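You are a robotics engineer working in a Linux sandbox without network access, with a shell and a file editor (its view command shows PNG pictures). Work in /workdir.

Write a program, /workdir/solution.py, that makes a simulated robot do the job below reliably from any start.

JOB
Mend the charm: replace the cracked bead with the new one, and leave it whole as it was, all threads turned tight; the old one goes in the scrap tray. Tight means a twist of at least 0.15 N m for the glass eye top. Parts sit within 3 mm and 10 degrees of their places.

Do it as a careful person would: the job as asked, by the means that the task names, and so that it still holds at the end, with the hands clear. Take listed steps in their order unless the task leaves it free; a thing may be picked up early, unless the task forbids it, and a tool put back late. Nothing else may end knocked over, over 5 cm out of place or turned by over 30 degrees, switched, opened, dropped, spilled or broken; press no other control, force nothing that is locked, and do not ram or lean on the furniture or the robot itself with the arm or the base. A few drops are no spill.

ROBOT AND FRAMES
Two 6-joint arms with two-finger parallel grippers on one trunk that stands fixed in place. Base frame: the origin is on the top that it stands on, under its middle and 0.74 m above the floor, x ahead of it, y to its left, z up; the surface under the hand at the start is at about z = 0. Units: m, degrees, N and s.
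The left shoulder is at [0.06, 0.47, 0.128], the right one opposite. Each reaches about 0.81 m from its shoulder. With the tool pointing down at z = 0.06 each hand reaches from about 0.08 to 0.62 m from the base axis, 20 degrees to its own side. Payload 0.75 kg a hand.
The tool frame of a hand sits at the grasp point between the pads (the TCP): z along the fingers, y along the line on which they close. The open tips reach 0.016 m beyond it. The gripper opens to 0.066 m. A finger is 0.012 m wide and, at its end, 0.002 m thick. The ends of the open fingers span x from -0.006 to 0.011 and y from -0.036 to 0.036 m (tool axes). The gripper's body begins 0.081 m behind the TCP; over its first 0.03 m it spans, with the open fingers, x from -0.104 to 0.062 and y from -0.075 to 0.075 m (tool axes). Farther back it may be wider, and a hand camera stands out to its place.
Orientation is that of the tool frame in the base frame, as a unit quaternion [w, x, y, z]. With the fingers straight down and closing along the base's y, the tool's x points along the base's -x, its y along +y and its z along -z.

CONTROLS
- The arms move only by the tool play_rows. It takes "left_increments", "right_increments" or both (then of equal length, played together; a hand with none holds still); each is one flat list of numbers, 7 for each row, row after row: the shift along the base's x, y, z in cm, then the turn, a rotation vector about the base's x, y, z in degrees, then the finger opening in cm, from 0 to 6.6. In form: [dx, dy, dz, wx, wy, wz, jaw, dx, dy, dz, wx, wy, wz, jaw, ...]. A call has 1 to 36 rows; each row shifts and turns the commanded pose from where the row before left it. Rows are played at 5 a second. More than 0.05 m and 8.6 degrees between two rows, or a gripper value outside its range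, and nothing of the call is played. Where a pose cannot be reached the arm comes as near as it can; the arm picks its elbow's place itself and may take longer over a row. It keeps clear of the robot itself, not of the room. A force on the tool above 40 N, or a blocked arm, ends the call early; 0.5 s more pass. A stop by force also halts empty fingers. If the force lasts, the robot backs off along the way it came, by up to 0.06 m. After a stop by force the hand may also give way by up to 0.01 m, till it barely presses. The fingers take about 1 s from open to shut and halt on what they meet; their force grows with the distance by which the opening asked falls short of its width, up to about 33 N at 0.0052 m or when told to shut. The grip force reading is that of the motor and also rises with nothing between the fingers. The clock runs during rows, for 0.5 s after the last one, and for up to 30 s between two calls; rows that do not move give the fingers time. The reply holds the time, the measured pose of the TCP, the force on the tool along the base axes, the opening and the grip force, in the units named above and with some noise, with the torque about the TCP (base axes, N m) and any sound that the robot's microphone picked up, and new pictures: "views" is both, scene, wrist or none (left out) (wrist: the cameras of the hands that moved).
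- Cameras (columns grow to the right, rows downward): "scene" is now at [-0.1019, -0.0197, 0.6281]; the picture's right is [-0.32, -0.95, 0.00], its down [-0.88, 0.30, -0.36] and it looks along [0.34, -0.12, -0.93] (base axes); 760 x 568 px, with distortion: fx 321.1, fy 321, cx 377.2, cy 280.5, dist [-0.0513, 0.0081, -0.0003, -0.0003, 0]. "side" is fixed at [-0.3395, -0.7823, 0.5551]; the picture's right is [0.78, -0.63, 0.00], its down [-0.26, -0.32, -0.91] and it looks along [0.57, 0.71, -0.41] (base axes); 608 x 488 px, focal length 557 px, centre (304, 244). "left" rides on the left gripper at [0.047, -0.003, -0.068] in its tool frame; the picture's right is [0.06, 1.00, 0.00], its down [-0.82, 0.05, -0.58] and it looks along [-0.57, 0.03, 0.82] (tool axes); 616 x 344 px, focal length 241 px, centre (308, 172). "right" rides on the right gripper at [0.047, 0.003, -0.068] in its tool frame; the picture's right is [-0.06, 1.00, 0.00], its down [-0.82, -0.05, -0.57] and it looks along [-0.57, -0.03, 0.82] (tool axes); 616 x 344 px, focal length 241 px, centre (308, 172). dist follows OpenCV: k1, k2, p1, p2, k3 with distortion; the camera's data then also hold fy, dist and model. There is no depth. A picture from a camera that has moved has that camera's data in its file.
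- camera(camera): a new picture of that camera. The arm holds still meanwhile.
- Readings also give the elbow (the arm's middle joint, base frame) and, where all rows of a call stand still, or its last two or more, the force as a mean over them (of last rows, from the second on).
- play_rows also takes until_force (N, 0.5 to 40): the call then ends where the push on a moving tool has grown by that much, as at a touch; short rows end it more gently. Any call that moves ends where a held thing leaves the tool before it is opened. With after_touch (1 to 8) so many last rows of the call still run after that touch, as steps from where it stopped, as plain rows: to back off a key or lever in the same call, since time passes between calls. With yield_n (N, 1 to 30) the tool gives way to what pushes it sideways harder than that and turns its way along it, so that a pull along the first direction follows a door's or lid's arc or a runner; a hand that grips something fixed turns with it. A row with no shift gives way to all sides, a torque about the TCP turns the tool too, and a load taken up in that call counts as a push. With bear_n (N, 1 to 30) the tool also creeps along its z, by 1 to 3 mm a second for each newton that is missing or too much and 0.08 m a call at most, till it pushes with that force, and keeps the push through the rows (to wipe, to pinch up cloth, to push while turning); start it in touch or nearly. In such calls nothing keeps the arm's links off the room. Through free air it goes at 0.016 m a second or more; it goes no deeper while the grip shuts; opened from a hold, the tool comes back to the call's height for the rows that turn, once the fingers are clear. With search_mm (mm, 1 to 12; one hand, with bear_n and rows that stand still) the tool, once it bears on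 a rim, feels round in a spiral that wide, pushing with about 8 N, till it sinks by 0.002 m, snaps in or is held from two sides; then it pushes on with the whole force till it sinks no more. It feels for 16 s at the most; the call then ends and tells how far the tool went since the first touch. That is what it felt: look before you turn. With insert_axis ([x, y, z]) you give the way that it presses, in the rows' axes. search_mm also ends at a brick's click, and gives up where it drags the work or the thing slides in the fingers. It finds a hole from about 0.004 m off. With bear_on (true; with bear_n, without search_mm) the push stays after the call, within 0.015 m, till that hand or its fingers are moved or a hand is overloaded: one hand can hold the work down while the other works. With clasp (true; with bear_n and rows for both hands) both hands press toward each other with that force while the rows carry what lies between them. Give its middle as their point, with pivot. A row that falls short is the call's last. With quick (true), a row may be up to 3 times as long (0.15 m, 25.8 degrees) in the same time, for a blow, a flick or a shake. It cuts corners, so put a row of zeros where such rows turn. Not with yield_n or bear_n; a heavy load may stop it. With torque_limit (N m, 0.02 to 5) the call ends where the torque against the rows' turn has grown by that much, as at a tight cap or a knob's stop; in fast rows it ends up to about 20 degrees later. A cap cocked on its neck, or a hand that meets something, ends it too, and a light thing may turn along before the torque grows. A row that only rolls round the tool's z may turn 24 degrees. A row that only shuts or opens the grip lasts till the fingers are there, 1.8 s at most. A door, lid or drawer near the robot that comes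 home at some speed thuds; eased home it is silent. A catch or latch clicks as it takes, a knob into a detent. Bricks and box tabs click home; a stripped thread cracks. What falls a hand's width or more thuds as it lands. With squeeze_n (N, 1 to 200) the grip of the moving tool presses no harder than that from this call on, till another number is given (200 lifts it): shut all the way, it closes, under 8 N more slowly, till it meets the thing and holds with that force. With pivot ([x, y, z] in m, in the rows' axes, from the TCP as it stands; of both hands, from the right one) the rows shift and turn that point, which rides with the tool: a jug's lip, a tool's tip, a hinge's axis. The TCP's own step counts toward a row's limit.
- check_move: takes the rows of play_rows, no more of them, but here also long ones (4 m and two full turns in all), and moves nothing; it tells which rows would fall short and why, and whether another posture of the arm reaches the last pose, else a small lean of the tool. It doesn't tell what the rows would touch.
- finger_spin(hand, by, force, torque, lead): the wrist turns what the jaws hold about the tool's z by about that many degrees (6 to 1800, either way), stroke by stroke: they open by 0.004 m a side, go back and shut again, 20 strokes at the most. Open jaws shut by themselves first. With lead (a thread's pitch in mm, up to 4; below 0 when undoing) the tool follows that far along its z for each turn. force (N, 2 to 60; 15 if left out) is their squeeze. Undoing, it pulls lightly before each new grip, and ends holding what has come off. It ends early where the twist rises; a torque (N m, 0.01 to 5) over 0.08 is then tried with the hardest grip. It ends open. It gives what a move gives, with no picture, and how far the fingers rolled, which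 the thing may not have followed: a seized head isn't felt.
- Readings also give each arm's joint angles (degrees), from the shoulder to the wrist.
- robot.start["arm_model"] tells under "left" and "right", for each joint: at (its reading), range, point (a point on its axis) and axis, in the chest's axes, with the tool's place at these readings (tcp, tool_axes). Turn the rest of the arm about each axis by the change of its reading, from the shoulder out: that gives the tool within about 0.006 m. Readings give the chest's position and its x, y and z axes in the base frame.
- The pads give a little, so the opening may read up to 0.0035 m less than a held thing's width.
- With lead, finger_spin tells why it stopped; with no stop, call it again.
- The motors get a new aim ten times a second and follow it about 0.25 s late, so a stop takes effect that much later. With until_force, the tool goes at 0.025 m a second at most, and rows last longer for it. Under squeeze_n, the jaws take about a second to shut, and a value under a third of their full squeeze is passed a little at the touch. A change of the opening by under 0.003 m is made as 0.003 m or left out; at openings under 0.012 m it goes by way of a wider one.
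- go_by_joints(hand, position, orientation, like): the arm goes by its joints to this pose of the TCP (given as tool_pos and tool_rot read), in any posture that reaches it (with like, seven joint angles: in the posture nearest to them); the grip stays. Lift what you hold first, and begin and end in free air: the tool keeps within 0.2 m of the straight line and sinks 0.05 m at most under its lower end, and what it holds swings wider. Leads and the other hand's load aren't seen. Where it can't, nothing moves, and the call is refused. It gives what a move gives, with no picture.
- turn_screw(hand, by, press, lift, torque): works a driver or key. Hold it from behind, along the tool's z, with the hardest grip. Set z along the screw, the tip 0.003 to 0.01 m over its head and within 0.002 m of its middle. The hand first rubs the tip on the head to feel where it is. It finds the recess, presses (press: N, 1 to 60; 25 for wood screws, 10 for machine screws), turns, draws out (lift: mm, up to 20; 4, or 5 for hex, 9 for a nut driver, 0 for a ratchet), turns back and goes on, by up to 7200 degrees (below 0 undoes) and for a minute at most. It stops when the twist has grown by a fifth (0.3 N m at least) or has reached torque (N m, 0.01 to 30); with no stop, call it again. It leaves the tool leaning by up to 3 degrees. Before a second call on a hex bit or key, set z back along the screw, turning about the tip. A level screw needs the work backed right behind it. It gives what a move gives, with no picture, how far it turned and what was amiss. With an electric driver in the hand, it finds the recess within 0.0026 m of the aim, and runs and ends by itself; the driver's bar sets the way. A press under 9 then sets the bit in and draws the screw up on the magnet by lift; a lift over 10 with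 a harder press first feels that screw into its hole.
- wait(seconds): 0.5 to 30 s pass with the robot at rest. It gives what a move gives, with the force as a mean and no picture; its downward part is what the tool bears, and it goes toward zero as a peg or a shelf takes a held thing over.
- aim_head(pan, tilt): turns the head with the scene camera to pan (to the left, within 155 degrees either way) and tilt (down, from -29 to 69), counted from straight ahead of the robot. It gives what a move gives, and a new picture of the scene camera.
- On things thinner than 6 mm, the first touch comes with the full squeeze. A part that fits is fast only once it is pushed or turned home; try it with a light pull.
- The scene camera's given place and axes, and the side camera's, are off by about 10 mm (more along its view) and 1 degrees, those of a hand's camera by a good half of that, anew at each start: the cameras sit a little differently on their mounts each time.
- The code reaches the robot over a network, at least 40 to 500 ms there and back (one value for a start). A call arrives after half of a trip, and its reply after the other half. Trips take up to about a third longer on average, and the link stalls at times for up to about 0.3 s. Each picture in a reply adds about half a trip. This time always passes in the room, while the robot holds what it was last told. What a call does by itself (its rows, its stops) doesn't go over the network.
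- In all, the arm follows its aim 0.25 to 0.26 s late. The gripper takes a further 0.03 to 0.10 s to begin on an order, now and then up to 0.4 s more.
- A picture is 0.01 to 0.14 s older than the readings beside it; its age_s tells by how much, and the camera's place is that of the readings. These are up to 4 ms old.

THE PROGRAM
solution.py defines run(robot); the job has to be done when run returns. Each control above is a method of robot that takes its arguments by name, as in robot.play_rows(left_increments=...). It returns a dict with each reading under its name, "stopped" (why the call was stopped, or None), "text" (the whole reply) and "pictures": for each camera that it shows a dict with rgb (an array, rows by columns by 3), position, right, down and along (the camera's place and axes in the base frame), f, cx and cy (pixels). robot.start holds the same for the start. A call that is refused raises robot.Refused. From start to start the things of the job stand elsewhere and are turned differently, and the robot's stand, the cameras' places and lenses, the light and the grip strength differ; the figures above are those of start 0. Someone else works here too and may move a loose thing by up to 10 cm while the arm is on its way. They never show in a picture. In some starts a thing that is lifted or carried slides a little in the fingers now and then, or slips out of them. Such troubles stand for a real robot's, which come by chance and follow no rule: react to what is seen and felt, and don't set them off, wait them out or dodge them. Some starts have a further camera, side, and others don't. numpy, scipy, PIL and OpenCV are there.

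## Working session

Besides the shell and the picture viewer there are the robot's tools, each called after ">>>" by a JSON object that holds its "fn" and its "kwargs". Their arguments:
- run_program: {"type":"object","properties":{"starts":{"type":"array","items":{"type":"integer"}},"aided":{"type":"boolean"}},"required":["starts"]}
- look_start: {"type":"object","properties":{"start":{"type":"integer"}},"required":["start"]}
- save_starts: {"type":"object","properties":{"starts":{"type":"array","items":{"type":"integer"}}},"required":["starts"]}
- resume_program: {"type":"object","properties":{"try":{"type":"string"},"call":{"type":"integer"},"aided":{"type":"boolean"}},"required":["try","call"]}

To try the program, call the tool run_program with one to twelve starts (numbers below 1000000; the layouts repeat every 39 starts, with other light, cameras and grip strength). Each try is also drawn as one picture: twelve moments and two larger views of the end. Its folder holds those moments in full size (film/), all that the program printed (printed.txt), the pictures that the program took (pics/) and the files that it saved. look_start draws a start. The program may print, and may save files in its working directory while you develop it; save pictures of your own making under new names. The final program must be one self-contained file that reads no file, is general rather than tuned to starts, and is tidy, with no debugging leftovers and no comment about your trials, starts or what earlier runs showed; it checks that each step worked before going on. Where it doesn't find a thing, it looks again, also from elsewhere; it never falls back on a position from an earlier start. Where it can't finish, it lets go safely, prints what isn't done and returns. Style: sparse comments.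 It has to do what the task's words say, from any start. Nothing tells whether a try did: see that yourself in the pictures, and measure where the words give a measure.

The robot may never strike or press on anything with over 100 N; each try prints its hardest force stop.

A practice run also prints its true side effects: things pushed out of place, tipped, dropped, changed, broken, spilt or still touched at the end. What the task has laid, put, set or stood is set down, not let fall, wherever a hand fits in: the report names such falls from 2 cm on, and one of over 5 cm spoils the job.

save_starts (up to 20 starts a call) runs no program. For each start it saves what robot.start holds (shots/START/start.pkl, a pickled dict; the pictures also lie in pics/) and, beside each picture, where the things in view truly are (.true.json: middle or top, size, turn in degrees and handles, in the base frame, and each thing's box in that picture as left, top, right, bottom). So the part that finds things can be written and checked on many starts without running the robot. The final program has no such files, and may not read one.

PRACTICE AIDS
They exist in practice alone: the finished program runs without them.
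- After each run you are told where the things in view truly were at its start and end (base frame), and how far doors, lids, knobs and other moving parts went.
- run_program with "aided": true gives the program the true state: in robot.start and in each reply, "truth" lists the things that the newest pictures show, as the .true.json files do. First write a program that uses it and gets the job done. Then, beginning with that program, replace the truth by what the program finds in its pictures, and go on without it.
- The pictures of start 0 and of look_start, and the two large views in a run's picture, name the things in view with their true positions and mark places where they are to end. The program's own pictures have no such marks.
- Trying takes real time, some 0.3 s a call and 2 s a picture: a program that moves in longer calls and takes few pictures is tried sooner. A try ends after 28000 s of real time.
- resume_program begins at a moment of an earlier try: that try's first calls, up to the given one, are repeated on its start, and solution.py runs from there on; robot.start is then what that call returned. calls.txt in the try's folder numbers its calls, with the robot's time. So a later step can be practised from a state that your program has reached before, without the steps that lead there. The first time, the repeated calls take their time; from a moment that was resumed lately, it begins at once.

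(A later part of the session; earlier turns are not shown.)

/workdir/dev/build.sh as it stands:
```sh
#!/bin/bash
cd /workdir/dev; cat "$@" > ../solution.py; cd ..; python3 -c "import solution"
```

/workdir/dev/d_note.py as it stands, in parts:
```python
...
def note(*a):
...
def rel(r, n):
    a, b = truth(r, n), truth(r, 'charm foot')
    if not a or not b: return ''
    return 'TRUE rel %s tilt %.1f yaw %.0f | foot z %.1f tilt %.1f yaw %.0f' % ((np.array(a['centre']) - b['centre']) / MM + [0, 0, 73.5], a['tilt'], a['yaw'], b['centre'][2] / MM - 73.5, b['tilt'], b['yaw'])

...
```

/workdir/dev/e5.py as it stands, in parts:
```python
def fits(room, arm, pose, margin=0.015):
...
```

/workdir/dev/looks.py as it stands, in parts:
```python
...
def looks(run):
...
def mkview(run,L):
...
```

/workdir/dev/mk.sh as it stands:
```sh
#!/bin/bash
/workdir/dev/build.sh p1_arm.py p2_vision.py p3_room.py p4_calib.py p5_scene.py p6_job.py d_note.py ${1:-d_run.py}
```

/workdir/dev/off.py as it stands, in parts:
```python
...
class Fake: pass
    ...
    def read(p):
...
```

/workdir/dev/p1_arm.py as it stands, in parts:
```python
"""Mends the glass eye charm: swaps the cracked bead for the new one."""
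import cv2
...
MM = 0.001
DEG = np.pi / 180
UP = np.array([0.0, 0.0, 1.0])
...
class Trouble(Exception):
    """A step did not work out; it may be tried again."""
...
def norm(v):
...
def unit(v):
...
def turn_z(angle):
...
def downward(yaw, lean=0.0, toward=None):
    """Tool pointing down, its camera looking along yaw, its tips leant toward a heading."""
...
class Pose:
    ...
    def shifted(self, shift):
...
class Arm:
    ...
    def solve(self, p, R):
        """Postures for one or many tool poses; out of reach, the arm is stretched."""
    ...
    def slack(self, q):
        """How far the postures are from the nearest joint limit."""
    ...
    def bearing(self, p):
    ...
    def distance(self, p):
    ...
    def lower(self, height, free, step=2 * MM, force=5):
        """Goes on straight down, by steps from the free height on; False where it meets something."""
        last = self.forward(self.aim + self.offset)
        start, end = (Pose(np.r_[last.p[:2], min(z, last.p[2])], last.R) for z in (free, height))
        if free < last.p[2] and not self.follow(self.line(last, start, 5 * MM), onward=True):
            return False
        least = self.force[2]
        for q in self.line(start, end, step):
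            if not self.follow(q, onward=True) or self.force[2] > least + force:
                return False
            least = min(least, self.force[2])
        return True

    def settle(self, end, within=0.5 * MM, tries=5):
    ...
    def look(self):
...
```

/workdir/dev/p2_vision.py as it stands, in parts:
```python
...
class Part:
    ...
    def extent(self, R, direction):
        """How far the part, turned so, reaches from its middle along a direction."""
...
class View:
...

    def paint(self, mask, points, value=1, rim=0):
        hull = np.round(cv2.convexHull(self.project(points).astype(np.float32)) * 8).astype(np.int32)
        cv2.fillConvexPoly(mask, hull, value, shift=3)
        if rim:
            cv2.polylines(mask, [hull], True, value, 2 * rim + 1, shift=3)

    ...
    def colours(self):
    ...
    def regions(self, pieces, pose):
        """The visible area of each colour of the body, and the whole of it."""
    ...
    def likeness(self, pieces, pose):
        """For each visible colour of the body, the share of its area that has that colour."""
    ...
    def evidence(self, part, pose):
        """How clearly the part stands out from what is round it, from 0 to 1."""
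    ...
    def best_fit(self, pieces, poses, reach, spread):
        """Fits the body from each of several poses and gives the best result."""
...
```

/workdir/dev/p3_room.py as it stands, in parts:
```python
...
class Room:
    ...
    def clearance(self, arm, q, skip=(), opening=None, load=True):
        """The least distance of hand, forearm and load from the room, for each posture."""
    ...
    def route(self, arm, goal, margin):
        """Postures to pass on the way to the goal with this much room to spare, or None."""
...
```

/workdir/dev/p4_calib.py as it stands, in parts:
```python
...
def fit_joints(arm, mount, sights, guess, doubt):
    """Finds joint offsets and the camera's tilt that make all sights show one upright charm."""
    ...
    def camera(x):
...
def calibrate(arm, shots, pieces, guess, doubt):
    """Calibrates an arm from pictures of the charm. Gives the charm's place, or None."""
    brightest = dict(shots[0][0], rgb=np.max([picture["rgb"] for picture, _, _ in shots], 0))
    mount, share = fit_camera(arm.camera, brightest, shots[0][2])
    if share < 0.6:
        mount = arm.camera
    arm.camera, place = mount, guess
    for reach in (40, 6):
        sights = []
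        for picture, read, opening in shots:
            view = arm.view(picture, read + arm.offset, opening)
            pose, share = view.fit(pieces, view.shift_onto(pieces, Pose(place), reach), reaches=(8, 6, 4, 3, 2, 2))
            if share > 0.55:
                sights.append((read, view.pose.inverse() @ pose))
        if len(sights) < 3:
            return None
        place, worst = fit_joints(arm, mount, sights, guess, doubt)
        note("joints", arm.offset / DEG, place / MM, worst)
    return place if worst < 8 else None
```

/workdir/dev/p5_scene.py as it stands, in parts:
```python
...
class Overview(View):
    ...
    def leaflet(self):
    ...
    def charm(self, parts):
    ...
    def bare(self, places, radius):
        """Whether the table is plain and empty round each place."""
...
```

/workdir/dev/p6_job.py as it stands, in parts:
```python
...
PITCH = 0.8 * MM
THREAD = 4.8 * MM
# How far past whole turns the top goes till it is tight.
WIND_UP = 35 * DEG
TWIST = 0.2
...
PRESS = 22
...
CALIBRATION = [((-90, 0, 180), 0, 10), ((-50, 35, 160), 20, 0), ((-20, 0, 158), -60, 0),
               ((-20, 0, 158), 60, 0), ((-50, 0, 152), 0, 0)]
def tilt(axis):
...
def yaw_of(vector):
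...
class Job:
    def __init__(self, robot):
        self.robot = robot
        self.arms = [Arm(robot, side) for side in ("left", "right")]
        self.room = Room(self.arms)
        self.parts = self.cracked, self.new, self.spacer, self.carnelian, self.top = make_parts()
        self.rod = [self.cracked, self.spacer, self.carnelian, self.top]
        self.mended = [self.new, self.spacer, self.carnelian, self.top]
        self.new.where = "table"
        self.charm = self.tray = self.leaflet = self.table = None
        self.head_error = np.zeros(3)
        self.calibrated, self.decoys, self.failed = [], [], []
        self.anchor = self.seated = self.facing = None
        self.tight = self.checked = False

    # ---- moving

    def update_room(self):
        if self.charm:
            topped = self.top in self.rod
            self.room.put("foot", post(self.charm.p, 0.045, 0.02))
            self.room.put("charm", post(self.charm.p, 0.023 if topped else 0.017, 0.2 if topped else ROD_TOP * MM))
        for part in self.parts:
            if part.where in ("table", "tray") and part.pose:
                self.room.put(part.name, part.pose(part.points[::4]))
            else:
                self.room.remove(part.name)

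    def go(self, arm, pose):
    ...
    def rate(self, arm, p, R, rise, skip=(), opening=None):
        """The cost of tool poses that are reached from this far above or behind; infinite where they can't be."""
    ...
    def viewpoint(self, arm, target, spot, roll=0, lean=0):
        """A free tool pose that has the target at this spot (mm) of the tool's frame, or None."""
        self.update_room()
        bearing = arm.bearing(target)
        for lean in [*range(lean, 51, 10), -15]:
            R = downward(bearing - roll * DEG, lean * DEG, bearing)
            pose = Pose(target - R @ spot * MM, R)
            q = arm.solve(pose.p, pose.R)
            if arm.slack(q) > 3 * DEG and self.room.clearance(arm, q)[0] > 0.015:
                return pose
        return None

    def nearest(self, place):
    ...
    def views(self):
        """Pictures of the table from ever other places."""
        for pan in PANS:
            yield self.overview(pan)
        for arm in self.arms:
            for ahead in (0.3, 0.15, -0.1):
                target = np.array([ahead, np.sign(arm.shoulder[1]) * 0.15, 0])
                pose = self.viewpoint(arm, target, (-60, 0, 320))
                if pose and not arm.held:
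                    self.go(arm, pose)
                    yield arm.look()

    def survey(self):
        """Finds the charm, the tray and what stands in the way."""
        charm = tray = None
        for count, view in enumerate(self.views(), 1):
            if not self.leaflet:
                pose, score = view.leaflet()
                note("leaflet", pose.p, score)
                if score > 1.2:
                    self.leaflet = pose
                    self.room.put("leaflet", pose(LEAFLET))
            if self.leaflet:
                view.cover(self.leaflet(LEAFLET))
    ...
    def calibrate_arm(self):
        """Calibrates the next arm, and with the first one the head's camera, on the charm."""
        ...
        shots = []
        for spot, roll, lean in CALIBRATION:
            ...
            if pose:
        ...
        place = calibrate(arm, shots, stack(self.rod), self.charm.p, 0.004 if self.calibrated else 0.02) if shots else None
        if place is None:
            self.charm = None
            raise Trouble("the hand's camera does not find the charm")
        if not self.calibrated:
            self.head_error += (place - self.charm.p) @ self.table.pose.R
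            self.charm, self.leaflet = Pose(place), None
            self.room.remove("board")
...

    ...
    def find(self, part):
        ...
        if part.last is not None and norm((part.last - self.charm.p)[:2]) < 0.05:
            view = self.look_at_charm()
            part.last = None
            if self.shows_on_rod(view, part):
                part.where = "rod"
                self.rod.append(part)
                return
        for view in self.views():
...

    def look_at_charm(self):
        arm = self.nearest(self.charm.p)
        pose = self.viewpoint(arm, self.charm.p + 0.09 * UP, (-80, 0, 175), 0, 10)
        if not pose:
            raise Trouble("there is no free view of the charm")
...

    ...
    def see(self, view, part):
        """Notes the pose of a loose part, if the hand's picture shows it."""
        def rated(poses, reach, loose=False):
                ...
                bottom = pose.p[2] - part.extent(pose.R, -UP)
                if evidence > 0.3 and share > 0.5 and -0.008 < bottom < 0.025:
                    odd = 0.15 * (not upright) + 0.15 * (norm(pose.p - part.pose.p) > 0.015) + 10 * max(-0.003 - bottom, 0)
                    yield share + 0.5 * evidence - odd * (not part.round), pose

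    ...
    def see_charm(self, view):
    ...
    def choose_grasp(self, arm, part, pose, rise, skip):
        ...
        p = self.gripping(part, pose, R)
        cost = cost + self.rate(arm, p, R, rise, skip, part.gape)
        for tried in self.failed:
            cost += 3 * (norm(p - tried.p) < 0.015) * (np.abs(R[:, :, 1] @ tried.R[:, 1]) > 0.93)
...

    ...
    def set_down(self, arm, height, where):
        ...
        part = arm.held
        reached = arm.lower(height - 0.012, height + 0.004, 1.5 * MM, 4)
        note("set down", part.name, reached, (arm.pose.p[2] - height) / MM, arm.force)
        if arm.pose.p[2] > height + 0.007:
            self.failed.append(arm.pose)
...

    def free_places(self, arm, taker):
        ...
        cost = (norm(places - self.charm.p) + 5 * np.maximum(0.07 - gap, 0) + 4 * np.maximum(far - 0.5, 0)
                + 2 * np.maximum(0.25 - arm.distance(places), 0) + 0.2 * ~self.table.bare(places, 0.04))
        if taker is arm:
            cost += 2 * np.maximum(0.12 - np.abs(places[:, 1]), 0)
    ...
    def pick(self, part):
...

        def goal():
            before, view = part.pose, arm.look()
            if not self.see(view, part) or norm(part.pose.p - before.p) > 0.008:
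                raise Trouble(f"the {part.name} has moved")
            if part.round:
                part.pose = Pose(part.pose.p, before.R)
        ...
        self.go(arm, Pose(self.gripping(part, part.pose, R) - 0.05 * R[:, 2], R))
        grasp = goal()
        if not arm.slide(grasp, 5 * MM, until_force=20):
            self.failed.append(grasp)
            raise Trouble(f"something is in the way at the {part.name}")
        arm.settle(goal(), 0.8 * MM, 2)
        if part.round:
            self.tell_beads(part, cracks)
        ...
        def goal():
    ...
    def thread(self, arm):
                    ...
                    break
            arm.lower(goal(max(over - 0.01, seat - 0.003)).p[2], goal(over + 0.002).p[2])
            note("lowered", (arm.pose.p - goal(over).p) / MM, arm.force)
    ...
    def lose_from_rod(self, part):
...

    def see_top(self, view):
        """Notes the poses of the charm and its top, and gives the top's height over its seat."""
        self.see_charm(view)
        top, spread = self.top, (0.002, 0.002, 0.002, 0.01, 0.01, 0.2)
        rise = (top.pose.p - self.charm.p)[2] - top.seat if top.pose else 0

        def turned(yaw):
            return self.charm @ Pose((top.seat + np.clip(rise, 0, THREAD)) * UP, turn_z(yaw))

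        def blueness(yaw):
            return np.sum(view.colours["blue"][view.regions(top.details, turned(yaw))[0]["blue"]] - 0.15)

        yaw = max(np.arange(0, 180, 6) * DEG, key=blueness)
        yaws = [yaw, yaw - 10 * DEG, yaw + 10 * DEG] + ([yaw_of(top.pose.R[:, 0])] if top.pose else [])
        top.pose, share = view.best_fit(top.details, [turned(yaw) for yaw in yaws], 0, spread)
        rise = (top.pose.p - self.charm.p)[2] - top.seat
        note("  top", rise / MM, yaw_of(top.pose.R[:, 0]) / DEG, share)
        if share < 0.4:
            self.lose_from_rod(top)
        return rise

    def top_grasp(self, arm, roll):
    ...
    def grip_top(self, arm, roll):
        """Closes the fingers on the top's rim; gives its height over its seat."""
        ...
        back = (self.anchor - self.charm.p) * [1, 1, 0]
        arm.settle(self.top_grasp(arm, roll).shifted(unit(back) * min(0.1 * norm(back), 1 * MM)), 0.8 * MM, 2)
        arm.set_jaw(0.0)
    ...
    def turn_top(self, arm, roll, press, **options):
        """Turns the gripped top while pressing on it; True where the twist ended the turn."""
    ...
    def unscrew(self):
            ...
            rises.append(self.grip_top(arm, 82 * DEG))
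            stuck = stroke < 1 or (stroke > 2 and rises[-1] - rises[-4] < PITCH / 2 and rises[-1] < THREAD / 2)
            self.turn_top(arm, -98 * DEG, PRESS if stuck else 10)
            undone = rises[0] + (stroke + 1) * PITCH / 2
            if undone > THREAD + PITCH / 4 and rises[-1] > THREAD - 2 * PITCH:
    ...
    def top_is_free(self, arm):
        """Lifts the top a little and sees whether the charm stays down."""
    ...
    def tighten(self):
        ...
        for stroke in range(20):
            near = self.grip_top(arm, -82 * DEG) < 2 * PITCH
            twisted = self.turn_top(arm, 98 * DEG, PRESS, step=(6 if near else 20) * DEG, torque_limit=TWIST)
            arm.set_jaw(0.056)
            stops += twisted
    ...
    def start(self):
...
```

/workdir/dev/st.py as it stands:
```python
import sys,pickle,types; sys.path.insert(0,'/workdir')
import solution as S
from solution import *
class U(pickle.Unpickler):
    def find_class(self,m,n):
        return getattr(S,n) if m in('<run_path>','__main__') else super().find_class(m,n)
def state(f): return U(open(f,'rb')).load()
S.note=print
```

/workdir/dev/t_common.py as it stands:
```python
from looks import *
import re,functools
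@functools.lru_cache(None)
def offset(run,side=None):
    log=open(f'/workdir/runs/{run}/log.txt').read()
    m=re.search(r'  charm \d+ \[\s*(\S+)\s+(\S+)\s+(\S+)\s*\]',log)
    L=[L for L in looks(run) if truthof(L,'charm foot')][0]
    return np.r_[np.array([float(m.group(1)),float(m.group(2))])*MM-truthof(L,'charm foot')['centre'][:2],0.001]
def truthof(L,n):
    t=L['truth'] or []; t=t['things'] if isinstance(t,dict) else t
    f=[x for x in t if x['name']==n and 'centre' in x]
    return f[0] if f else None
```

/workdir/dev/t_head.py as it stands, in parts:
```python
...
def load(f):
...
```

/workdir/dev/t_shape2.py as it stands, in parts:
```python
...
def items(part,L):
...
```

```bash
cd /workdir; for r in runs/022_start* ; do echo -n "$r: "; grep -E "placed" $r/log.txt | tail -1 | sed -E 's/TRUE rel \[.*\]//; s/tilt 0.0//g'| tr '\n' '|' ; grep -E "turned True" $r/log.txt | sed -E 's/.*turned (False|True) //; s/\[[^]]*\]//g; s/TRUE rel//; s/tilt 0.0//g' | tr '\n' '|' | cut -c1-230; echo; done
```

```text
runs/022_start10: placed 139.19 104.25 57.49   yaw 139 | foot z 0.5  yaw 88|79.94       yaw 111 | foot z 0.5  yaw 87|

runs/022_start15: placed 129.06 93.99 82.47  tilt 1.0 yaw -52 | foot z 0.5  yaw -86|-70.26       yaw -80 | foot z 0.5  yaw -88|

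runs/022_start2: placed 147.81 112.54 48.28   yaw -33 | foot z 0.5  yaw -65|79.88       yaw -63 | foot z 0.5  yaw -68|

runs/022_start20: placed 6.44 151.47 -19.18  tilt 2.0 yaw 6 | foot z 0.5  yaw -25|9.17       yaw -21 | foot z 0.5  yaw -24|

runs/022_start21: placed -61.27 83.74 68.11   yaw -60 | foot z 0.5  yaw -93|91.59       yaw -84 | foot z 0.5  yaw -94|

runs/022_start22: placed 167.26 132.20 27.23  tilt 1.0 yaw -13 | foot z 0.5 tilt 1.0 yaw -35|53.47       yaw -39 | foot z 0.5  yaw -35|

runs/022_start24: placed 128.90 94.01 17.12   yaw -52 | foot z 0.5  yaw -85|46.65       yaw -81 | foot z 0.5  yaw -86|

runs/022_start25: placed 89.21 54.07 81.37  tilt 1.0 yaw -91 | foot z 0.5 tilt 1.0 yaw -120|-70.82       yaw -120 | foot z 0.5  yaw -120|

runs/022_start29: placed 148.92 113.94 54.17   yaw -31 | foot z 0.5  yaw -61|79.32       yaw -58 | foot z 0.5  yaw -62|

runs/022_start31: placed -15.45 129.62 6.80   yaw 164 | foot z 0.5  yaw 131|37.95       yaw 135 | foot z 0.5  yaw 130|

runs/022_start32: placed 169.30 134.41 37.48   yaw -10 | foot z 0.5  yaw -40|62.15       yaw -37 | foot z 0.5  yaw -42|

runs/022_start4: 
```

```bash
cd /workdir; cp -r dev /workdir/dev_bak5 2>/dev/null; python3 - <<'E'
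import re
def sub(f,a,b):
    s=open(f).read(); assert s.count(a)==1,(f,a,s.count(a)); open(f,'w').write(s.replace(a,b))
V='dev/p2_vision.py'; J='dev/p6_job.py'
sub(V,'''    def paint(self, mask, points, value=1, rim=0):
        hull =''','''    def in_front(self, points):
        """The part of a convex body that lies before the camera."""
        depth = (points - self.pose.p) @ self.pose.axis - 0.01
        if depth.min() > 0:
            return points
        points, depth = points[::len(points) // 60 + 1], depth[::len(points) // 60 + 1]
        a, b = np.nonzero((depth[:, None] > 0) & (depth <= 0))
        share = (depth[a] / (depth[a] - depth[b]))[:, None]
        return np.vstack([points[depth > 0], points[a] + share * (points[b] - points[a])])

    def paint(self, mask, points, value=1, rim=0):
        points = self.in_front(points)
        if not len(points):
            return
        hull =''')
sub(J,'WIND_UP = 35 * DEG','WIND_UP = 30 * DEG')
sub(J,'''        bearing = arm.bearing(target)
        for lean in [*range(lean, 51, 10), -15]:
            R = downward(bearing - roll * DEG, lean * DEG, bearing)
            pose = Pose(target - R @ spot * MM, R)
            q = arm.solve(pose.p, pose.R)
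            if arm.slack(q) > 3 * DEG and self.room.clearance(arm, q)[0] > 0.015:
                return pose
        return None
''','''        for swing, farther in [(0, 1), (25, 1), (-25, 1), (0, 1.25), (25, 1.25), (-25, 1.25), (50, 1.25), (-50, 1.25)]:
            toward = arm.bearing(target) + swing * DEG
            for slant in [*range(lean, 51, 10), -15]:
                R = downward(toward - roll * DEG, slant * DEG, toward)
                pose = Pose(target - R @ spot * farther * MM, R)
                q = arm.solve(pose.p, pose.R)
                if arm.slack(q) > 3 * DEG and self.room.clearance(arm, q)[0] > 0.015:
                    return pose
        return None
''')
E
dev/mk.sh; cat runs/022_start4/log.txt | head -30; cd dev; python3 - <<'E'
from st import *
job=state('/workdir/runs/022_start4/state_19.pkl')
arm=job.arms[1]; print(job.charm.p, job.room.solids.keys(), job.leaflet and job.leaflet.p)
for spot,roll,lean in CALIBRATION:
    p=job.viewpoint(arm,job.charm.p+0.09*UP,spot,roll,lean)
    print(spot,roll,lean,None if p is None else (p.p/MM,tilt(-p.axis)/DEG, job.room.route(arm,arm.solve(p.p,p.R),0.012) is not None))
E
```

```text
== call 6 clock 4.90 [('new ', 'table')]
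leaflet [ 0.5  0.1 -0. ] 1.74
board [ 0.2 -0.1  0. ] 0.95
tray [217.5 175.    0. ] 122.11 1.00
charm [0.  0.2 0. ] 0.91
== call 7 clock 6.20 [('new ', 'table')]
joints [ 0.2  1.4 -1.7 -0.1  2.7 -1.5] [  3.5 163.5   0. ] 1.30
joints [ 0.2  1.6 -1.9 -0.   2.7 -1.6] [  3.5 163.    0. ] 1.14
leaflet [ 0.5  0.1 -0. ] 1.80
board [ 0.2 -0.1  0. ] 0.94
tray [213.8 173.7   0. ] 122.11 1.00
charm [0.  0.2 0. ] 0.90
== call 19 clock 32.30 [('new ', 'table')]
TROUBLE the hand's camera does not find the charm at call 19
== call 19 clock 32.30 [('new ', 'table')]
tray [213.8 173.7   0. ] 122.11 1.00
charm [0.  0.2 0. ] 0.90
== call 20 clock 34.50 [('new ', 'table')]
TROUBLE the hand's camera does not find the charm at call 20
== call 20 clock 34.50 [('new ', 'table')]
tray [213.8 173.7   0. ] 122.11 1.00
charm [0.  0.2 0. ] 0.90
== call 21 clock 36.00 [('new ', 'table')]
TROUBLE the hand's camera does not find the charm at call 21
== call 21 clock 36.00 [('new ', 'table')]
tray [213.8 173.7   0. ] 122.11 1.00
charm [0.  0.2 0. ] 0.90
== call 22 clock 37.60 [('new ', 'table')]
TROUBLE the hand's camera does not find the charm at call 22
== call 22 clock 37.60 [('new ', 'table')]Traceback (most recent call last):
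  File "<stdin>", line 3, in <module>
AttributeError: 'NoneType' object has no attribute 'p'
```

```bash
cd /workdir/dev; python3 - <<'E'
from st import *
job=state('/workdir/runs/022_start4/state_19.pkl')
job.charm=Pose([0.0035,0.163,0])
arm=job.arms[1]; print(job.charm.p, job.room.solids.keys(), job.leaflet and job.leaflet.p, arm.shoulder)
for spot,roll,lean in CALIBRATION:
    p=job.viewpoint(arm,job.charm.p+0.09*UP,spot,roll,lean)
    print(spot,roll,lean,None if p is None else (p.p/MM,tilt(-p.axis)/DEG, job.room.route(arm,arm.solve(p.p,p.R),0.012) is not None))
E
python3 - <<'E'
import json,glob
import numpy as np
for s in range(39):
    for f in glob.glob(f'/workdir/shots/{s}/pics/*scene*.true.json'):
        t=json.load(open(f)); t=t['things'] if isinstance(t,dict) else t
        d={x['name']:x.get('centre') for x in t}
        import pickle
        st=pickle.load(open(f'/workdir/shots/{s}/start.pkl','rb'))
        sh=st['arm_model']['left']['point'][1]
        print(s,np.round(sh[:2],2),{k[:8]:np.round(v[:2],2).tolist() for k,v in d.items() if v and any(w in k for w in('foot','scrap','new'))})
E
```

```text
[0.  0.2 0. ] dict_keys(['table', 'mast foot', 'mast', 'left plate', 'left tail', 'left shoulder', 'right plate', 'right tail', 'right shoulder', 'leaflet', 'tray', 'foot', 'charm', 'board']) [ 0.5  0.1 -0. ] [ 0.1 -0.5  0.1]
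(-90, 0, 180) 0 10 (array([ 63.6,  59.3, 251.6]), np.float64(9.999999999999975), True)
(-50, 35, 160) 20 0 (array([ 72.4,  75.6, 220.2]), np.float64(19.999999999999993), True)
(-20, 0, 158) -60 0 (array([ 62.4,  95.8, 221.8]), np.float64(29.99999999999998), True)
(-20, 0, 158) 60 0 (array([ 20.3,  99.4, 235.1]), np.float64(19.999999999999993), True)
(-50, 0, 152) 0 0 (array([ 53.1,  77.4, 215.7]), np.float64(19.999999999999993), True)
0 [0.06 0.47] {'charm fo': [0.14, 0.02], 'new bead': [0.03, -0.31], 'scrap tr': [0.16, 0.18]}
1 [0.06 0.47] {'charm fo': [0.13, -0.05], 'new bead': [-0.02, -0.23], 'scrap tr': [0.13, 0.15]}
2 [0.06 0.47] {'charm fo': [0.2, 0.02], 'new bead': [-0.02, -0.12], 'scrap tr': [0.01, 0.16]}
3 [0.06 0.47] {'charm fo': [0.24, -0.03], 'new bead': [0.04, -0.32], 'scrap tr': [0.07, 0.16]}
4 [0.06 0.47] {'charm fo': [0.01, 0.17], 'new bead': [0.19, 0.05], 'scrap tr': [0.22, 0.17]}
5 [0.06 0.47] {'charm fo': [0.15, -0.0], 'new bead': [0.19, -0.1], 'scrap tr': [0.13, 0.19]}
6 [0.06 0.47] {'charm fo': [0.22, -0.04], 'new bead': [-0.01, -0.34], 'scrap tr': [0.22, 0.2]}
7 [0.06 0.47] {'charm fo': [0.18, -0.03], 'new bead': [0.02, -0.26], 'scrap tr': [0.14, 0.17]}
8 [0.06 0.47] {'charm fo': [0.26, -0.17], 'new bead': [0.25, -0.31]}
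9 [0.06 0.47] {'charm fo': [0.12, 0.01], 'new bead': [0.26, -0.11], 'scrap tr': [0.13, 0.16]}
10 [0.06 0.47] {'charm fo': [0.16, -0.0], 'new bead': [-0.08, -0.25], 'scrap tr': [0.03, 0.15]}
11 [0.06 0.47] {'charm fo': [0.19, -0.04], 'new bead': [0.19, -0.27], 'scrap tr': [0.13, 0.14]}
12 [0.06 0.47] {'charm fo': [0.2, 0.03], 'new bead': [-0.02, -0.3], 'scrap tr': [0.06, 0.17]}
13 [0.06 0.47] {'charm fo': [0.15, -0.02], 'new bead': [0.14, -0.18], 'scrap tr': [0.16, 0.2]}
14 [0.06 0.47] {'charm fo': [0.14, -0.03], 'new bead': [0.07, -0.27], 'scrap tr': [0.14, 0.13]}
15 [0.06 0.47] {'charm fo': [0.3, 0.08], 'new bead': [0.14, -0.17], 'scrap tr': [0.16, 0.06]}
16 [0.06 0.47] {'charm fo': [0.23, 0.04], 'new bead': [0.16, -0.05], 'scrap tr': [0.09, 0.18]}
17 [0.06 0.47] {'charm fo': [0.09, 0.19], 'new bead': [0.12, 0.0], 'scrap tr': [0.23, 0.15]}
18 [0.06 0.47] {'charm fo': [0.18, -0.03], 'new bead': [0.16, -0.18], 'scrap tr': [0.14, 0.16]}
19 [0.06 0.47] {'charm fo': [0.2, 0.06], 'new bead': [0.12, -0.03]}
20 [0.06 0.47] {'charm fo': [0.15, -0.02], 'new bead': [0.2, -0.11], 'scrap tr': [0.14, 0.13]}
21 [0.06 0.47] {'charm fo': [0.1, 0.12], 'new bead': [0.22, -0.26], 'scrap tr': [0.1, 0.26]}
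22 [0.06 0.47] {'charm fo': [0.17, 0.02], 'new bead': [-0.04, -0.11], 'scrap tr': [0.24, 0.19]}
23 [0.06 0.47] {'charm fo': [0.13, 0.01], 'new bead': [0.27, -0.23], 'scrap tr': [0.19, 0.19]}
24 [0.06 0.47] {'charm fo': [0.25, -0.2], 'new bead': [0.15, 0.05], 'scrap tr': [0.11, 0.24]}
25 [0.06 0.47] {'charm fo': [0.14, -0.02], 'new bead': [0.04, -0.1], 'scrap tr': [0.15, 0.2]}
26 [0.06 0.47] {'charm fo': [0.14, -0.02], 'new bead': [0.22, -0.14], 'scrap tr': [0.09, 0.15]}
27 [0.06 0.47] {'charm fo': [0.27, 0.02], 'new bead': [0.19, -0.1], 'scrap tr': [0.14, 0.06]}
28 [0.06 0.47] {'charm fo': [0.22, -0.04], 'new bead': [0.02, -0.14], 'scrap tr': [0.11, 0.13]}
29 [0.06 0.47] {'charm fo': [0.26, -0.0], 'new bead': [0.24, -0.37], 'scrap tr': [0.09, 0.17]}
30 [0.06 0.47] {'charm fo': [0.13, -0.01], 'new bead': [0.26, 0.02], 'scrap tr': [0.23, 0.19]}
31 [0.06 0.47] {'charm fo': [0.14, -0.03], 'new bead': [-0.01, 0.13]}
32 [0.06 0.47] {'charm fo': [0.25, 0.1], 'new bead': [0.22, -0.21]}
33 [0.06 0.47] {'charm fo': [0.13, -0.0], 'new bead': [0.1, -0.29], 'scrap tr': [0.0, 0.16]}
34 [0.06 0.47] {'charm fo': [0.17, 0.0], 'new bead': [0.35, -0.28], 'scrap tr': [0.14, 0.16]}
35 [0.06 0.47] {'charm fo': [0.14, -0.07], 'new bead': [-0.08, 0.19]}
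36 [0.06 0.47] {'charm fo': [0.13, -0.06], 'new bead': [0.05, -0.19]}
37 [0.06 0.47] {'charm fo': [0.18, -0.04], 'new bead': [0.09, -0.16], 'scrap tr': [0.12, 0.15]}
38 [0.06 0.47] {'charm fo': [0.15, 0.01], 'new bead': [0.14, -0.1], 'scrap tr': [0.17, 0.18]}
```

```bash
cd /workdir; for r in runs/022_start* ; do echo -n "$r: "; grep -E "^set down" $r/log.txt | sed -E 's/set down //; s/\[.* ([-0-9.]+) *\]/(\1)/; s/ bead//; s/glass eye //; s/white //; s/False/F/; s/True/TRUE/' | tr '\n' '|' ; echo; done; grep -h "lowered" runs/022_start*/log.txt | awk '{print}' | sed -E 's/lowered //' | sort -k1 | head -60
```

```text
runs/022_start10: top F 2.29 (7.7)|carnelian F 1.62 (8.2)|spacer F 3.63 (13.)|cracked F 1.74 (7.3)|new F -1.22 (6.9)|spacer F -0.58 (9.8)|carnelian F -1.12 (7.8)|
runs/022_start15: top F 1.06 (5.7)|carnelian F 0.66 (9.5)|spacer F 3.03 (7.1)|cracked F -1.47 (9.1)|new F 3.88 (6.9)|new F -1.38 (6.2)|spacer F -0.31 (11.8)|carnelian F -1.37 (8.7)|
runs/022_start2: top F 0.93 (7.6)|carnelian F 1.67 (11.6)|spacer F 2.41 (15.6)|cracked F -1.01 (5.6)|new F -1.62 (12.)|spacer F -0.74 (9.4)|carnelian F -0.87 (7.1)|
runs/022_start20: top F -0.74 (4.8)|carnelian F 1.76 (7.7)|spacer F 1.12 (7.4)|cracked F 1.73 (12.3)|new F -0.69 (10.)|spacer F -0.16 (5.7)|carnelian F 1.39 (6.8)|
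runs/022_start21: top F -1.39 (5.5)|carnelian F -2.45 (5.4)|spacer F 0.49 (6.6)|cracked F 1.49 (8.6)|new F 3.96 (7.4)|new F -1.45 (5.2)|spacer F -0.19 (6.7)|carnelian F -2.98 (8.)|
runs/022_start22: top F 1.20 (10.)|carnelian F 2.08 (9.1)|spacer F 2.68 (6.2)|cracked F 2.73 (7.7)|new F -0.58 (8.)|spacer F -0.07 (7.4)|carnelian F -1.20 (11.5)|
runs/022_start24: top F -0.40 (9.9)|carnelian F 3.90 (8.2)|spacer F 0.17 (7.1)|cracked F -4.10 (4.3)|cracked F -1.38 (5.7)|new F -2.54 (6.9)|spacer F 0.16 (6.1)|carnelian F 3.43 (6.4)|carnelian F 4.23 (8.3)|
runs/022_start25: top F -0.10 (5.9)|carnelian F -0.87 (8.8)|spacer F 3.04 (16.6)|cracked F 1.03 (6.7)|new F -0.89 (4.6)|new F -1.73 (6.2)|spacer F -0.37 (8.9)|carnelian F -1.11 (4.6)|
runs/022_start29: top F 0.79 (5.2)|carnelian F 3.43 (13.4)|spacer F 0.22 (7.9)|cracked F 0.69 (8.2)|new F -1.99 (5.6)|spacer F -0.40 (7.6)|carnelian F -0.41 (9.8)|
runs/022_start31: top F 0.97 (4.8)|carnelian F 1.46 (9.1)|spacer F 1.31 (10.)|cracked F 0.19 (8.8)|new F -0.50 (4.4)|spacer F -0.34 (5.4)|carnelian F -1.32 (6.5)|
runs/022_start32: top F -0.05 (7.7)|carnelian F 0.67 (7.2)|spacer F 1.56 (8.3)|cracked F 0.19 (6.)|new F 4.12 (11.5)|new F -1.29 (5.6)|spacer F -0.40 (10.6)|carnelian F -1.12 (9.2)|
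runs/022_start4: 
[ -0.1  -0.6 -11. ] [ 2.1 -7.   0.8]
[ -0.3   1.  -10.1] [1.3 6.  0.5]
[ 0.   1.3 -9.2] [0.6 1.1 1.2]
[ 0.1  0.5 -9.3] [-0.6 -0.8  1.4]
[ 0.1  1.1 -9.9] [-0.7  0.8  1.9]
[ 0.1  1.4 -1.3] [-0.6  1.3 11.5]
[ 0.1 -1.3 -8.4] [-0.7 -1.3  1.1]
[ 0.2  0.3 -6.1] [ 0.2 -0.5  1.4]
[ 0.2  0.5 -5.2] [ 0.5 -3.8  0.3]
[ 0.2 -0.5 -8.3] [0.  0.  1.8]
[ 0.3  0.4 -8.5] [-0.2 -0.1  2.1]
[ 0.3  0.7 -9.3] [0.  0.6 0.9]
[ 0.4  0.1 -3.5] [1.7 4.7 1.1]
[ 0.4  0.4 -9.5] [0.9 0.6 1.6]
[ 0.5  0.1 -8.6] [ 2.6 -4.4  0.5]
[ 0.5  0.6 -7.7] [1.3 0.4 7.4]
[ 0.5 -0.2 -9.1] [ 0.5 -0.8  0.9]
[ 0.6  0.2 -9. ] [ 0.5 -0.3  1.5]
[ 0.6  2.2 -6.5] [2.4 5.6 0.6]
[ 0.7  0.6 -4.2] [1.6 4.2 2. ]
[ 0.7 -0.1 -9. ] [ 1.4 -2.3  1.6]
[ 0.7 -0.3 -9.3] [ 0.8 -1.1  0.5]
[ 0.7 -0.5 -8.3] [-0.3 -0.5  0.8]
[ 0.8  1.  -9.3] [ 0.1 -0.1  0.8]
[ 0.9  1.2 -5.6] [0.8 1.9 2.3]
[ 0.9  2.5 -2.8] [1.1 3.1 6.3]
[ 1.   0.9 -1.3] [-0.8 -0.4  8.4]
[ 1.1 -0.9 -8.3] [ 0.8 -0.3  1.5]
[ 1.2  0.7 -5.1] [0.4 0.8 4.2]
[ 1.2 -0.1 -8.3] [-1.   0.6  1.8]
[ 1.2 -1.  -7.8] [ 0.7 -1.   1.8]
[-0.  -0.4 -8.3] [ 0.9 -6.7  0.4]
[-0.1  0.4 -8.1] [ 0.2 -0.5  1.6]
[-0.1 -1.4 -2.5] [0.7 6.  2.9]
[-0.1 -1.4 -4.9] [2.5 6.9 1.7]
[-0.2  0.  -8.5] [ 0.2 -0.8  1.8]
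[-0.2 -0.4 -5.2] [0.6 4.1 1.5]
[-0.2 -0.7 -7.6] [ 0.6 -1.   1. ]
[-0.3  0.3 -5.4] [ 0.6 -5.5  1.2]
[-0.3 -0.1 -6.9] [-0.8  0.3  1.5]
[-0.3 -0.3 -5.3] [ 2.4 -3.7  1.4]
[-0.3 -0.4 -5.2] [ 2.9 -7.4  2.5]
[-0.3 -0.8 -8.1] [-0.7 -0.3  0.6]
[-0.3 -1.4 -5.8] [-0.6  0.1  3.5]
[-0.4  0.  -9.6] [-0.2 -0.2  1.7]
[-0.4  1.5 -9.2] [-0.5 -0.1  2.3]
[-0.5 -0.5 -5.5] [ 0.2 -1.6  7. ]
[-0.6  0.1 -9.9] [-0.1 -0.9  1.6]
[-0.8  0.6 -7.1] [1.9 5.6 1.6]
[-1.2 -1.5 -1.6] [1.7 4.8 5. ]
[-1.9 -1.3 -5. ] [-0.1 -3.4  5. ]
```

```bash
cd /workdir; cat dev/looks.py; cat dev/t_top.py | head -40; grep -h "on rod" runs/022_start*/log.txt | sort | uniq -c | awk '{k=$4" "$5; a[k]=a[k]" "$NF} END{for(k in a) print k":"a[k]}'
```

```text
import sys,pickle; sys.path.insert(0,'/workdir')
import solution as S
from solution import *
def looks(run):
    out=[]
    with open(f'/workdir/runs/{run}/looks.pkl','rb') as f:
        while True:
            try: out.append(pickle.load(f))
            except EOFError: return out
def mkview(run,L):
    class F: pass
    r=F(); r.start=pickle.load(open('/workdir/shots/%d/start.pkl'%(int(run.split('start')[1])%39 if int(run.split('start')[1])>39 else int(run.split('start')[1])),'rb'))
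    arm=Arm(r,L['side']); arm.camera=Pose(*L['cam'])
    pic=dict(L['pic'],rgb=cv2.imdecode(L['pic']['rgb'],1))
    return arm,arm.view(pic,L['q'],L['opening'])
def sheet(ims,cols,name='/tmp/m.png'):
    ims=list(ims); 
    while len(ims)%cols: ims.append(ims[0]*0)
    cv2.imwrite(name,np.vstack([np.hstack(ims[i:i+cols]) for i in range(0,len(ims),cols)])[...,::-1])
if __name__=='__main__':
    ims=[]
    for a in sys.argv[2:]:
        run,rng=a.split(':'); lo,hi=map(int,(rng+'-'+rng).split('-')[:2])
        for L in looks(run):
            if lo<=L['n']<=hi:
                im=cv2.imdecode(L['pic']['rgb'],1); cv2.putText(im,f"{run[4:]} {L['n']} {L['side']}",(5,15),0,0.5,(255,0,0),1); ims.append(im)
    sheet(ims,int(sys.argv[1])); print(len(ims))
import sys,glob; sys.path.insert(0,'/workdir/dev')
from t_common import *
S.note=lambda *a:None
np.set_printoptions(precision=1,suppress=True,linewidth=200)
top=make_parts()[-1]
rng=np.random.default_rng(0)
ims=[]
for run in ['018_start0','018_start5','018_start6','018_start8','018_start34','018_start35']:
    Ls=[L for L in looks(run) if L['held']=='glass eye top']
    for L in Ls[:1]+Ls[2:6]:
        arm,v=mkview(run,L)
        nominal=v.tool@Pose([0,0,0.008],np.diag([-1,1,-1.])@turn_z(90*DEG))
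        res=[]
        for k in range(12):
            g=Pose(nominal.p+rng.normal(0,0.002,3),turn(rng.normal(0,3*DEG,3))@nominal.R)
            pose,share=v.best_fit(top.details,[g],30,(0.005,)*3+(0.2,)*3)
            res.append((share,pose))
        share,pose=max(res,key=lambda r:r[0])
        good=[r for r in res if norm(r[1](-0.037*UP)-pose(-0.037*UP))<0.001]
        h=v.tool.inverse()@pose
        print(run[9:],L['n'],'%.2f'%share,h.p/MM,h.axis[:2]/DEG,'tilt %.1f'%(tilt(pose.axis)/DEG),'true',truthof(L,'glass eye top')['tilt'],'good',len(good),'sd tip %.2f'%(norm(np.std([r[1](-0.037*UP) for r in good],0))/MM),'bad',[round(float(r[0]),2) for r in res if not any(r is g for g in good)])
    draw(v,[(top.details,pose)],'/tmp/d.png',3); ims.append(cv2.imread('/tmp/d.png')[180:660,684:1164,::-1])
sheet(ims[:3],3)
white spacer: 0.05 0.06 0.12 0.14 0.18 0.24 0.26 0.28 0.30 0.37 0.57 0.59 0.60 0.62 0.66 0.67 0.70 0.72
carnelian bead: 0.48 0.53 0.55 0.56 0.57 0.58 0.59 0.60 0.61 0.63 0.65 0.66 0.70 0.71
new bead: 0.46 0.48 0.49 0.52 0.53 0.54 0.55 0.56 0.77 0.79 0.80 0.81 0.82 0.83 0.84
glass eye: 0.16 0.18 0.19 0.20 0.22 0.23 0.25 0.28
```

```bash
cd /workdir; python3 - <<'E'
def sub(f,a,b):
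    s=open(f).read(); assert s.count(a)==1,(f,a,s.count(a)); open(f,'w').write(s.replace(a,b))
A='dev/p1_arm.py'; J='dev/p6_job.py'; C='dev/p4_calib.py'
sub(A,'self.force[2] > least + force:','self.force[2] > max(least, -1) + force:')
sub(C,'''        if len(sights) < 3:
            return None
        place, worst = fit_joints(arm, mount, sights, guess, doubt)
        note("joints", arm.offset / DEG, place / MM, worst)
    return place if worst < 8 else None
''','''        place, worst = fit_joints(arm, mount, sights, guess, doubt) if len(sights) >= 3 else (guess, np.inf)
        note("joints", arm.offset / DEG, place / MM, worst, len(sights))
    if worst < 8:
        return place
    arm.offset, arm.camera = np.zeros(6), mount
    return None
''')
sub(J,'''        if place is None:
            self.charm = None
''','''        if place is None:
            self.charm = None
            self.patience -= len(self.calibrated)
            if not self.patience:
                self.calibrated.append(arm)
''')
sub(J,'''        self.tight = self.checked = False
''','''        self.tight = self.checked = False
        self.patience = 3
''')
sub(J,'''            topped = self.top in self.rod
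''','''            topped = self.top in self.rod or not (self.top.pose or self.top.where == "hand")
''')
sub(J,'''        pose = self.viewpoint(arm, self.charm.p + 0.09 * UP, (-80, 0, 175), 0, 10)
''','''        pose = self.viewpoint(arm, self.charm.p + 0.14 * UP, (0, 0, 100))
''')
sub(J,'''        self.go(arm, pose)
        return arm.look()

    def shows_on_rod(self, view, part):
        share = view.likeness(part.pieces[-1:], self.charm.shifted(part.seat * UP)).get(part.colour, 0)
        note("on rod?", part.name, share)
        return share > (0.12 if part.flat else 0.3)
''','''        self.go(arm, pose)
        view = arm.look()
        self.see_charm(view)
        return view

    def shows_on_rod(self, view, part):
        if part.flat:
            pose, share = self.fit_top(view)
            note("on rod?", part.name, share, view.evidence(part, pose))
            return share > 0.4 and view.evidence(part, pose) > 0.2
        share = view.likeness(part.pieces, self.charm.shifted(part.seat * UP)).get(part.colour, 0)
        note("on rod?", part.name, share)
        return share > 0.3
''')
sub(J,'''-0.008 < bottom < 0.025:''','''-0.014 < bottom < 0.025:''')
sub(J,'''10 * max(-0.003 - bottom, 0)''','''8 * max(-0.004 - bottom, 0)''')
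sub(J,'''        cost = cost + self.rate(arm, p, R, rise, skip, part.gape)
''','''        sunk = max(part.extent(pose.R, -UP) - pose.p[2], 0)
        cost = cost + self.rate(arm, p + sunk * UP, R, rise, skip, part.gape)
''')
sub(J,'''arm.lower(height - 0.012, height + 0.004, 1.5 * MM, 4)''','''arm.lower(height - 0.018, height + 0.007, 1.5 * MM, 4)''')
sub(J,'''arm.pose.p[2] > height + 0.007:''','''arm.pose.p[2] > height + 0.009:''')
sub(J,'''                + 2 * np.maximum(0.25 - arm.distance(places), 0) + 0.2 * ~self.table.bare(places, 0.04))
''','''                + 2 * np.maximum(0.25 - arm.distance(places), 0) + 3 * np.maximum(places[:, 0] - 0.3, 0)
                + 0.2 * ~self.table.bare(places, 0.04))
''')
sub(J,'''        def goal():
            before, view = part.pose, arm.look()
            if not self.see(view, part) or norm(part.pose.p - before.p) > 0.008:
                raise Trouble(f"the {part.name} has moved")
''','''        def goal(needed):
            before, view = part.pose, arm.look()
            if (needed and not self.see(view, part)) or norm(part.pose.p - before.p) > 0.008:
                raise Trouble(f"the {part.name} has moved")
''')
sub(J,'''            if (needed and not self.see(view, part)) or norm''','''            if (not self.see(view, part) and needed) or norm''')
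sub(J,'grasp = goal()\n','grasp = goal(True)\n')
sub(J,'arm.settle(goal(), 0.8 * MM, 2)\n        if part.round:','arm.settle(goal(False), 0.8 * MM, 2)\n        if part.round:')
sub(J,'goal(max(over - 0.01, seat - 0.003))','goal(max(over - 0.013, seat - 0.004))')
sub(J,'''    def see_top(self, view):
        """Notes the poses of the charm and its top, and gives the top's height over its seat."""
        self.see_charm(view)
        top,''','''    def fit_top(self, view):
        """The likeliest pose of the top on the rod, and the share of its outline that fits."""
        top,''')
sub(J,'''        top.pose, share = view.best_fit(top.details, [turned(yaw) for yaw in yaws], 0, spread)
        rise = (top.pose.p - self.charm.p)[2] - top.seat
        note("  top", rise / MM, yaw_of(top.pose.R[:, 0]) / DEG, share)
        if share < 0.4:
            self.lose_from_rod(top)
        return rise
''','''        return view.best_fit(top.details, [turned(yaw) for yaw in yaws], 0, spread)

    def see_top(self, view):
        """Notes the poses of the charm and its top, and gives the top's height over its seat."""
        self.see_charm(view)
        self.top.pose, share = self.fit_top(view)
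        note("  top", ((self.top.pose.p - self.charm.p)[2] - self.top.seat) / MM, yaw_of(self.top.pose.R[:, 0]) / DEG, share)
        if share < 0.4:
            self.lose_from_rod(self.top)
        return (self.top.pose.p - self.charm.p)[2] - self.top.seat
''')
sub(J,'''unit(back) * min(0.1 * norm(back), 1 * MM))''','''unit(back) * min(0.2 * norm(back), 1.5 * MM))''')
sub(J,'''            stuck = stroke < 1 or (stroke > 2 and rises[-1] - rises[-4] < PITCH / 2 and rises[-1] < THREAD / 2)
            self.turn_top(arm, -98 * DEG, PRESS if stuck else 10)
''','''            if not stroke and rises[0] > THREAD - PITCH and self.top_is_free(arm):
                return
            seated = rises[-1] < THREAD / 2
            stuck = seated and stroke > 2 and rises[-1] - rises[-4] < PITCH / 2
            self.turn_top(arm, -98 * DEG, PRESS + 5 if stuck else PRESS if seated and not stroke else 10)
''')
sub(J,'''            near = self.grip_top(arm, -82 * DEG) < 2 * PITCH
            twisted = self.turn_top(arm, 98 * DEG, PRESS, step=(6 if near else 20) * DEG, torque_limit=TWIST)
''','''            press, step = (PRESS, 6) if self.grip_top(arm, -82 * DEG) < 2 * PITCH or stroke > 8 else (14, 20)
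            twisted = self.turn_top(arm, 98 * DEG, press, step=step * DEG, torque_limit=TWIST)
''')
sub(J,'''        view = self.look_at_charm()
        self.see_charm(view)
        shown = [self.shows_on_rod(view, part) for part in self.rod]
        if not shown[-1]:
            self.lose_from_rod(self.top)
''','''        self.see_top(self.look_at_charm())
''')
E
dev/mk.sh; cat > dev/t_onrod.py <<'E'
import sys,glob; sys.path.insert(0,'/workdir/dev')
from t_common import *
import types
S.note=lambda *a:None
res={}
for run in [r.split('/')[-1] for r in sorted(glob.glob('/workdir/runs/022_start*')) if not r.endswith('start4')]:
    Ls=looks(run); off=offset(run); cnt={}
    job=Job(types.SimpleNamespace(start=pickle.load(open('/workdir/shots/0/start.pkl','rb'))))
    for L in Ls:
        f=truthof(L,'charm foot')
        if not f or L['held']: continue
        arm,v=mkview(run,L); c=np.r_[f['centre'][:2],0]+off
        if norm((v.tool.p-c)[:2])>0.03 or v.tool.p[2]<0.175: continue
        job.rod=[p for p in sorted(job.parts,key=lambda p:p.seat) if truthof(L,p.name) and norm(np.array(truthof(L,p.name)['centre'][:2])-f['centre'][:2])<0.005]
        key=tuple(p.name for p in job.rod)
        if cnt.get(key,0)>0: continue
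        cnt[key]=1
        job.charm=Pose(c); job.top.pose=None
        full=list(job.rod)
        for part,present in [(full[-1],1)]*bool(full)+([(job.mended[len(full)],0)] if len(full)<4 else []):
            job.rod=[p for p in full if p is not part]; job.charm=Pose(c)
            try: job.see_charm(v)
            except Trouble: res.setdefault(('charm fail',part.name,present),[]).append(run); continue
            if part.flat:
                pose,share=job.fit_top(v); val=(round(float(share),2),round(float(v.evidence(part,pose)),2))
            else: val=round(v.likeness(part.pieces,job.charm.shifted(part.seat*UP)).get(part.colour,0),2)
            res.setdefault((part.name,present),[]).append(val)
for k in sorted(res,key=str): print(k,res[k])
E
python3 dev/t_onrod.py
```

```text
('carnelian bead', 0) [0.0, 0.0, 0.0, 0.0, 0.0, 0.0, 0.0, 0.0, 0.0, 0.0, 0.0, 0.0, 0.0, 0.0, 0.0, 0.0, 0.0, 0.0, 0.0, 0.0, 0.0, 0.0]
('carnelian bead', 1) [0.53, 0.56, 0.7, 0.7, 0.65, 0.7, 0.67, 0.71, 0.61, 0.55, 0.55, 0.66, 0.75, 0.7, 0.66, 0.66, 0.56, 0.63, 0.58, 0.61, 0.59, 0.61]
('cracked bead', 1) [0.77, 0.78, 0.77, 0.63, 0.75, 0.75, 0.73, 0.79, 0.7, 0.69, 0.73]
('glass eye top', 0) [(0.21, 0.0), (0.2, 0.0), (0.32, 0.0), (0.2, 0.0), (0.24, 0.0), (0.21, 0.0), (0.23, 0.0), (0.13, 0.0), (0.11, 0.0), (0.2, 0.0), (0.22, 0.0), (0.18, 0.0), (0.21, 0.0), (0.26, 0.0), (0.25, 0.0), (0.25, 0.0), (0.2, 0.0), (0.28, 0.0), (0.25, 0.0), (0.3, 0.0), (0.15, 0.0), (0.17, 0.0)]
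('glass eye top', 1) [(0.75, 1.0), (0.87, 1.0), (0.84, 1.0), (0.92, 1.0), (0.91, 1.0), (0.29, 0.11), (0.9, 1.0), (0.31, 0.27), (0.76, 1.0), (0.92, 1.0), (0.85, 0.99), (0.98, 1.0), (0.84, 1.0), (0.28, 0.56), (0.87, 0.95), (0.37, 0.59), (0.87, 1.0), (0.38, 0.96), (0.8, 0.8), (0.96, 1.0), (0.71, 1.0), (0.91, 1.0)]
('new bead', 1) [0.84, 0.83, 0.82, 0.8, 0.8, 0.79, 0.82, 0.82, 0.77, 0.81, 0.8]
('white spacer', 0) [0.05, 0.04, 0.04, 0.02, 0.05, 0.02, 0.05, 0.02, 0.05, 0.03, 0.05, 0.01, 0.04, 0.02, 0.04, 0.02, 0.04, 0.02, 0.04, 0.03, 0.05, 0.03]
('white spacer', 1) [0.69, 0.7, 0.67, 0.66, 0.6, 0.6, 0.61, 0.58, 0.72, 0.67, 0.73, 0.72, 0.6, 0.6, 0.53, 0.57, 0.62, 0.6, 0.62, 0.62, 0.71, 0.68]
```

```bash
cd /workdir; python3 - <<'E'
def sub(f,a,b):
    s=open(f).read(); assert s.count(a)==1,(f,a,s.count(a)); open(f,'w').write(s.replace(a,b))
J='dev/p6_job.py'
sub(J,'''        top, spread = self.top, (0.002, 0.002, 0.002, 0.01, 0.01, 0.2)
        rise = (top.pose.p - self.charm.p)[2] - top.seat if top.pose else 0

        def turned(yaw):
            return self.charm @ Pose((top.seat + np.clip(rise, 0, THREAD)) * UP, turn_z(yaw))

        def blueness(yaw):
            return np.sum(view.colours["blue"][view.regions(top.details, turned(yaw))[0]["blue"]] - 0.15)

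        yaw = max(np.arange(0, 180, 6) * DEG, key=blueness)
        yaws = [yaw, yaw - 10 * DEG, yaw + 10 * DEG] + ([yaw_of(top.pose.R[:, 0])] if top.pose else [])
        return view.best_fit(top.details, [turned(yaw) for yaw in yaws], 0, spread)
''','''        def turned(rise, yaw):
            return self.charm @ Pose((top.seat + np.clip(rise, 0, THREAD)) * UP, turn_z(yaw))

        def blueness(pose):
            return np.sum(view.colours["blue"][view.regions(top.details, pose)[0]["blue"]] - 0.15)

        top, guesses = self.top, []
        for rise in [(top.pose.p - self.charm.p)[2] - top.seat] if top.pose else [0, THREAD]:
            pose = max((turned(rise, yaw) for yaw in np.arange(0, 180, 6) * DEG), key=blueness)
            guesses += [Pose(pose.p, turn_z(off * DEG) @ pose.R) for off in (0, 10, -10)]
            guesses += [turned(rise, yaw_of(top.pose.R[:, 0]))] if top.pose else []
        return view.best_fit(top.details, guesses, 0, (0.002, 0.002, 0.002, 0.01, 0.01, 0.2))
''')
E
dev/mk.sh; sed -i 's/            res.setdefault((part.name,present),\[\]).append(val)/            res.setdefault((part.name,present),[]).append(val)\n            if part.flat and present and share<0.6: print(run,L["n"],(v.tool.p-c)\/MM,truthof(L,part.name))/' dev/t_onrod.py; python3 dev/t_onrod.py | grep -E "glass|022"
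```

```text
('glass eye top', 0) [(0.21, 0.0), (0.2, 0.0), (0.32, 0.0), (0.21, 0.0), (0.24, 0.0), (0.21, 0.0), (0.24, 0.0), (0.15, 0.0), (0.13, 0.0), (0.22, 0.0), (0.22, 0.0), (0.18, 0.0), (0.2, 0.0), (0.26, 0.0), (0.25, 0.0), (0.25, 0.0), (0.22, 0.0), (0.29, 0.0), (0.25, 0.0), (0.3, 0.0), (0.15, 0.0), (0.17, 0.0)]
('glass eye top', 1) [(0.75, 1.0), (0.88, 1.0), (0.84, 1.0), (0.91, 1.0), (0.91, 1.0), (0.97, 0.89), (0.9, 1.0), (0.94, 1.0), (0.79, 1.0), (0.92, 1.0), (0.85, 1.0), (0.98, 1.0), (0.84, 1.0), (0.97, 0.76), (0.87, 0.95), (0.9, 1.0), (0.87, 1.0), (0.87, 1.0), (0.8, 0.8), (0.97, 1.0), (0.71, 1.0), (0.91, 1.0)]
```

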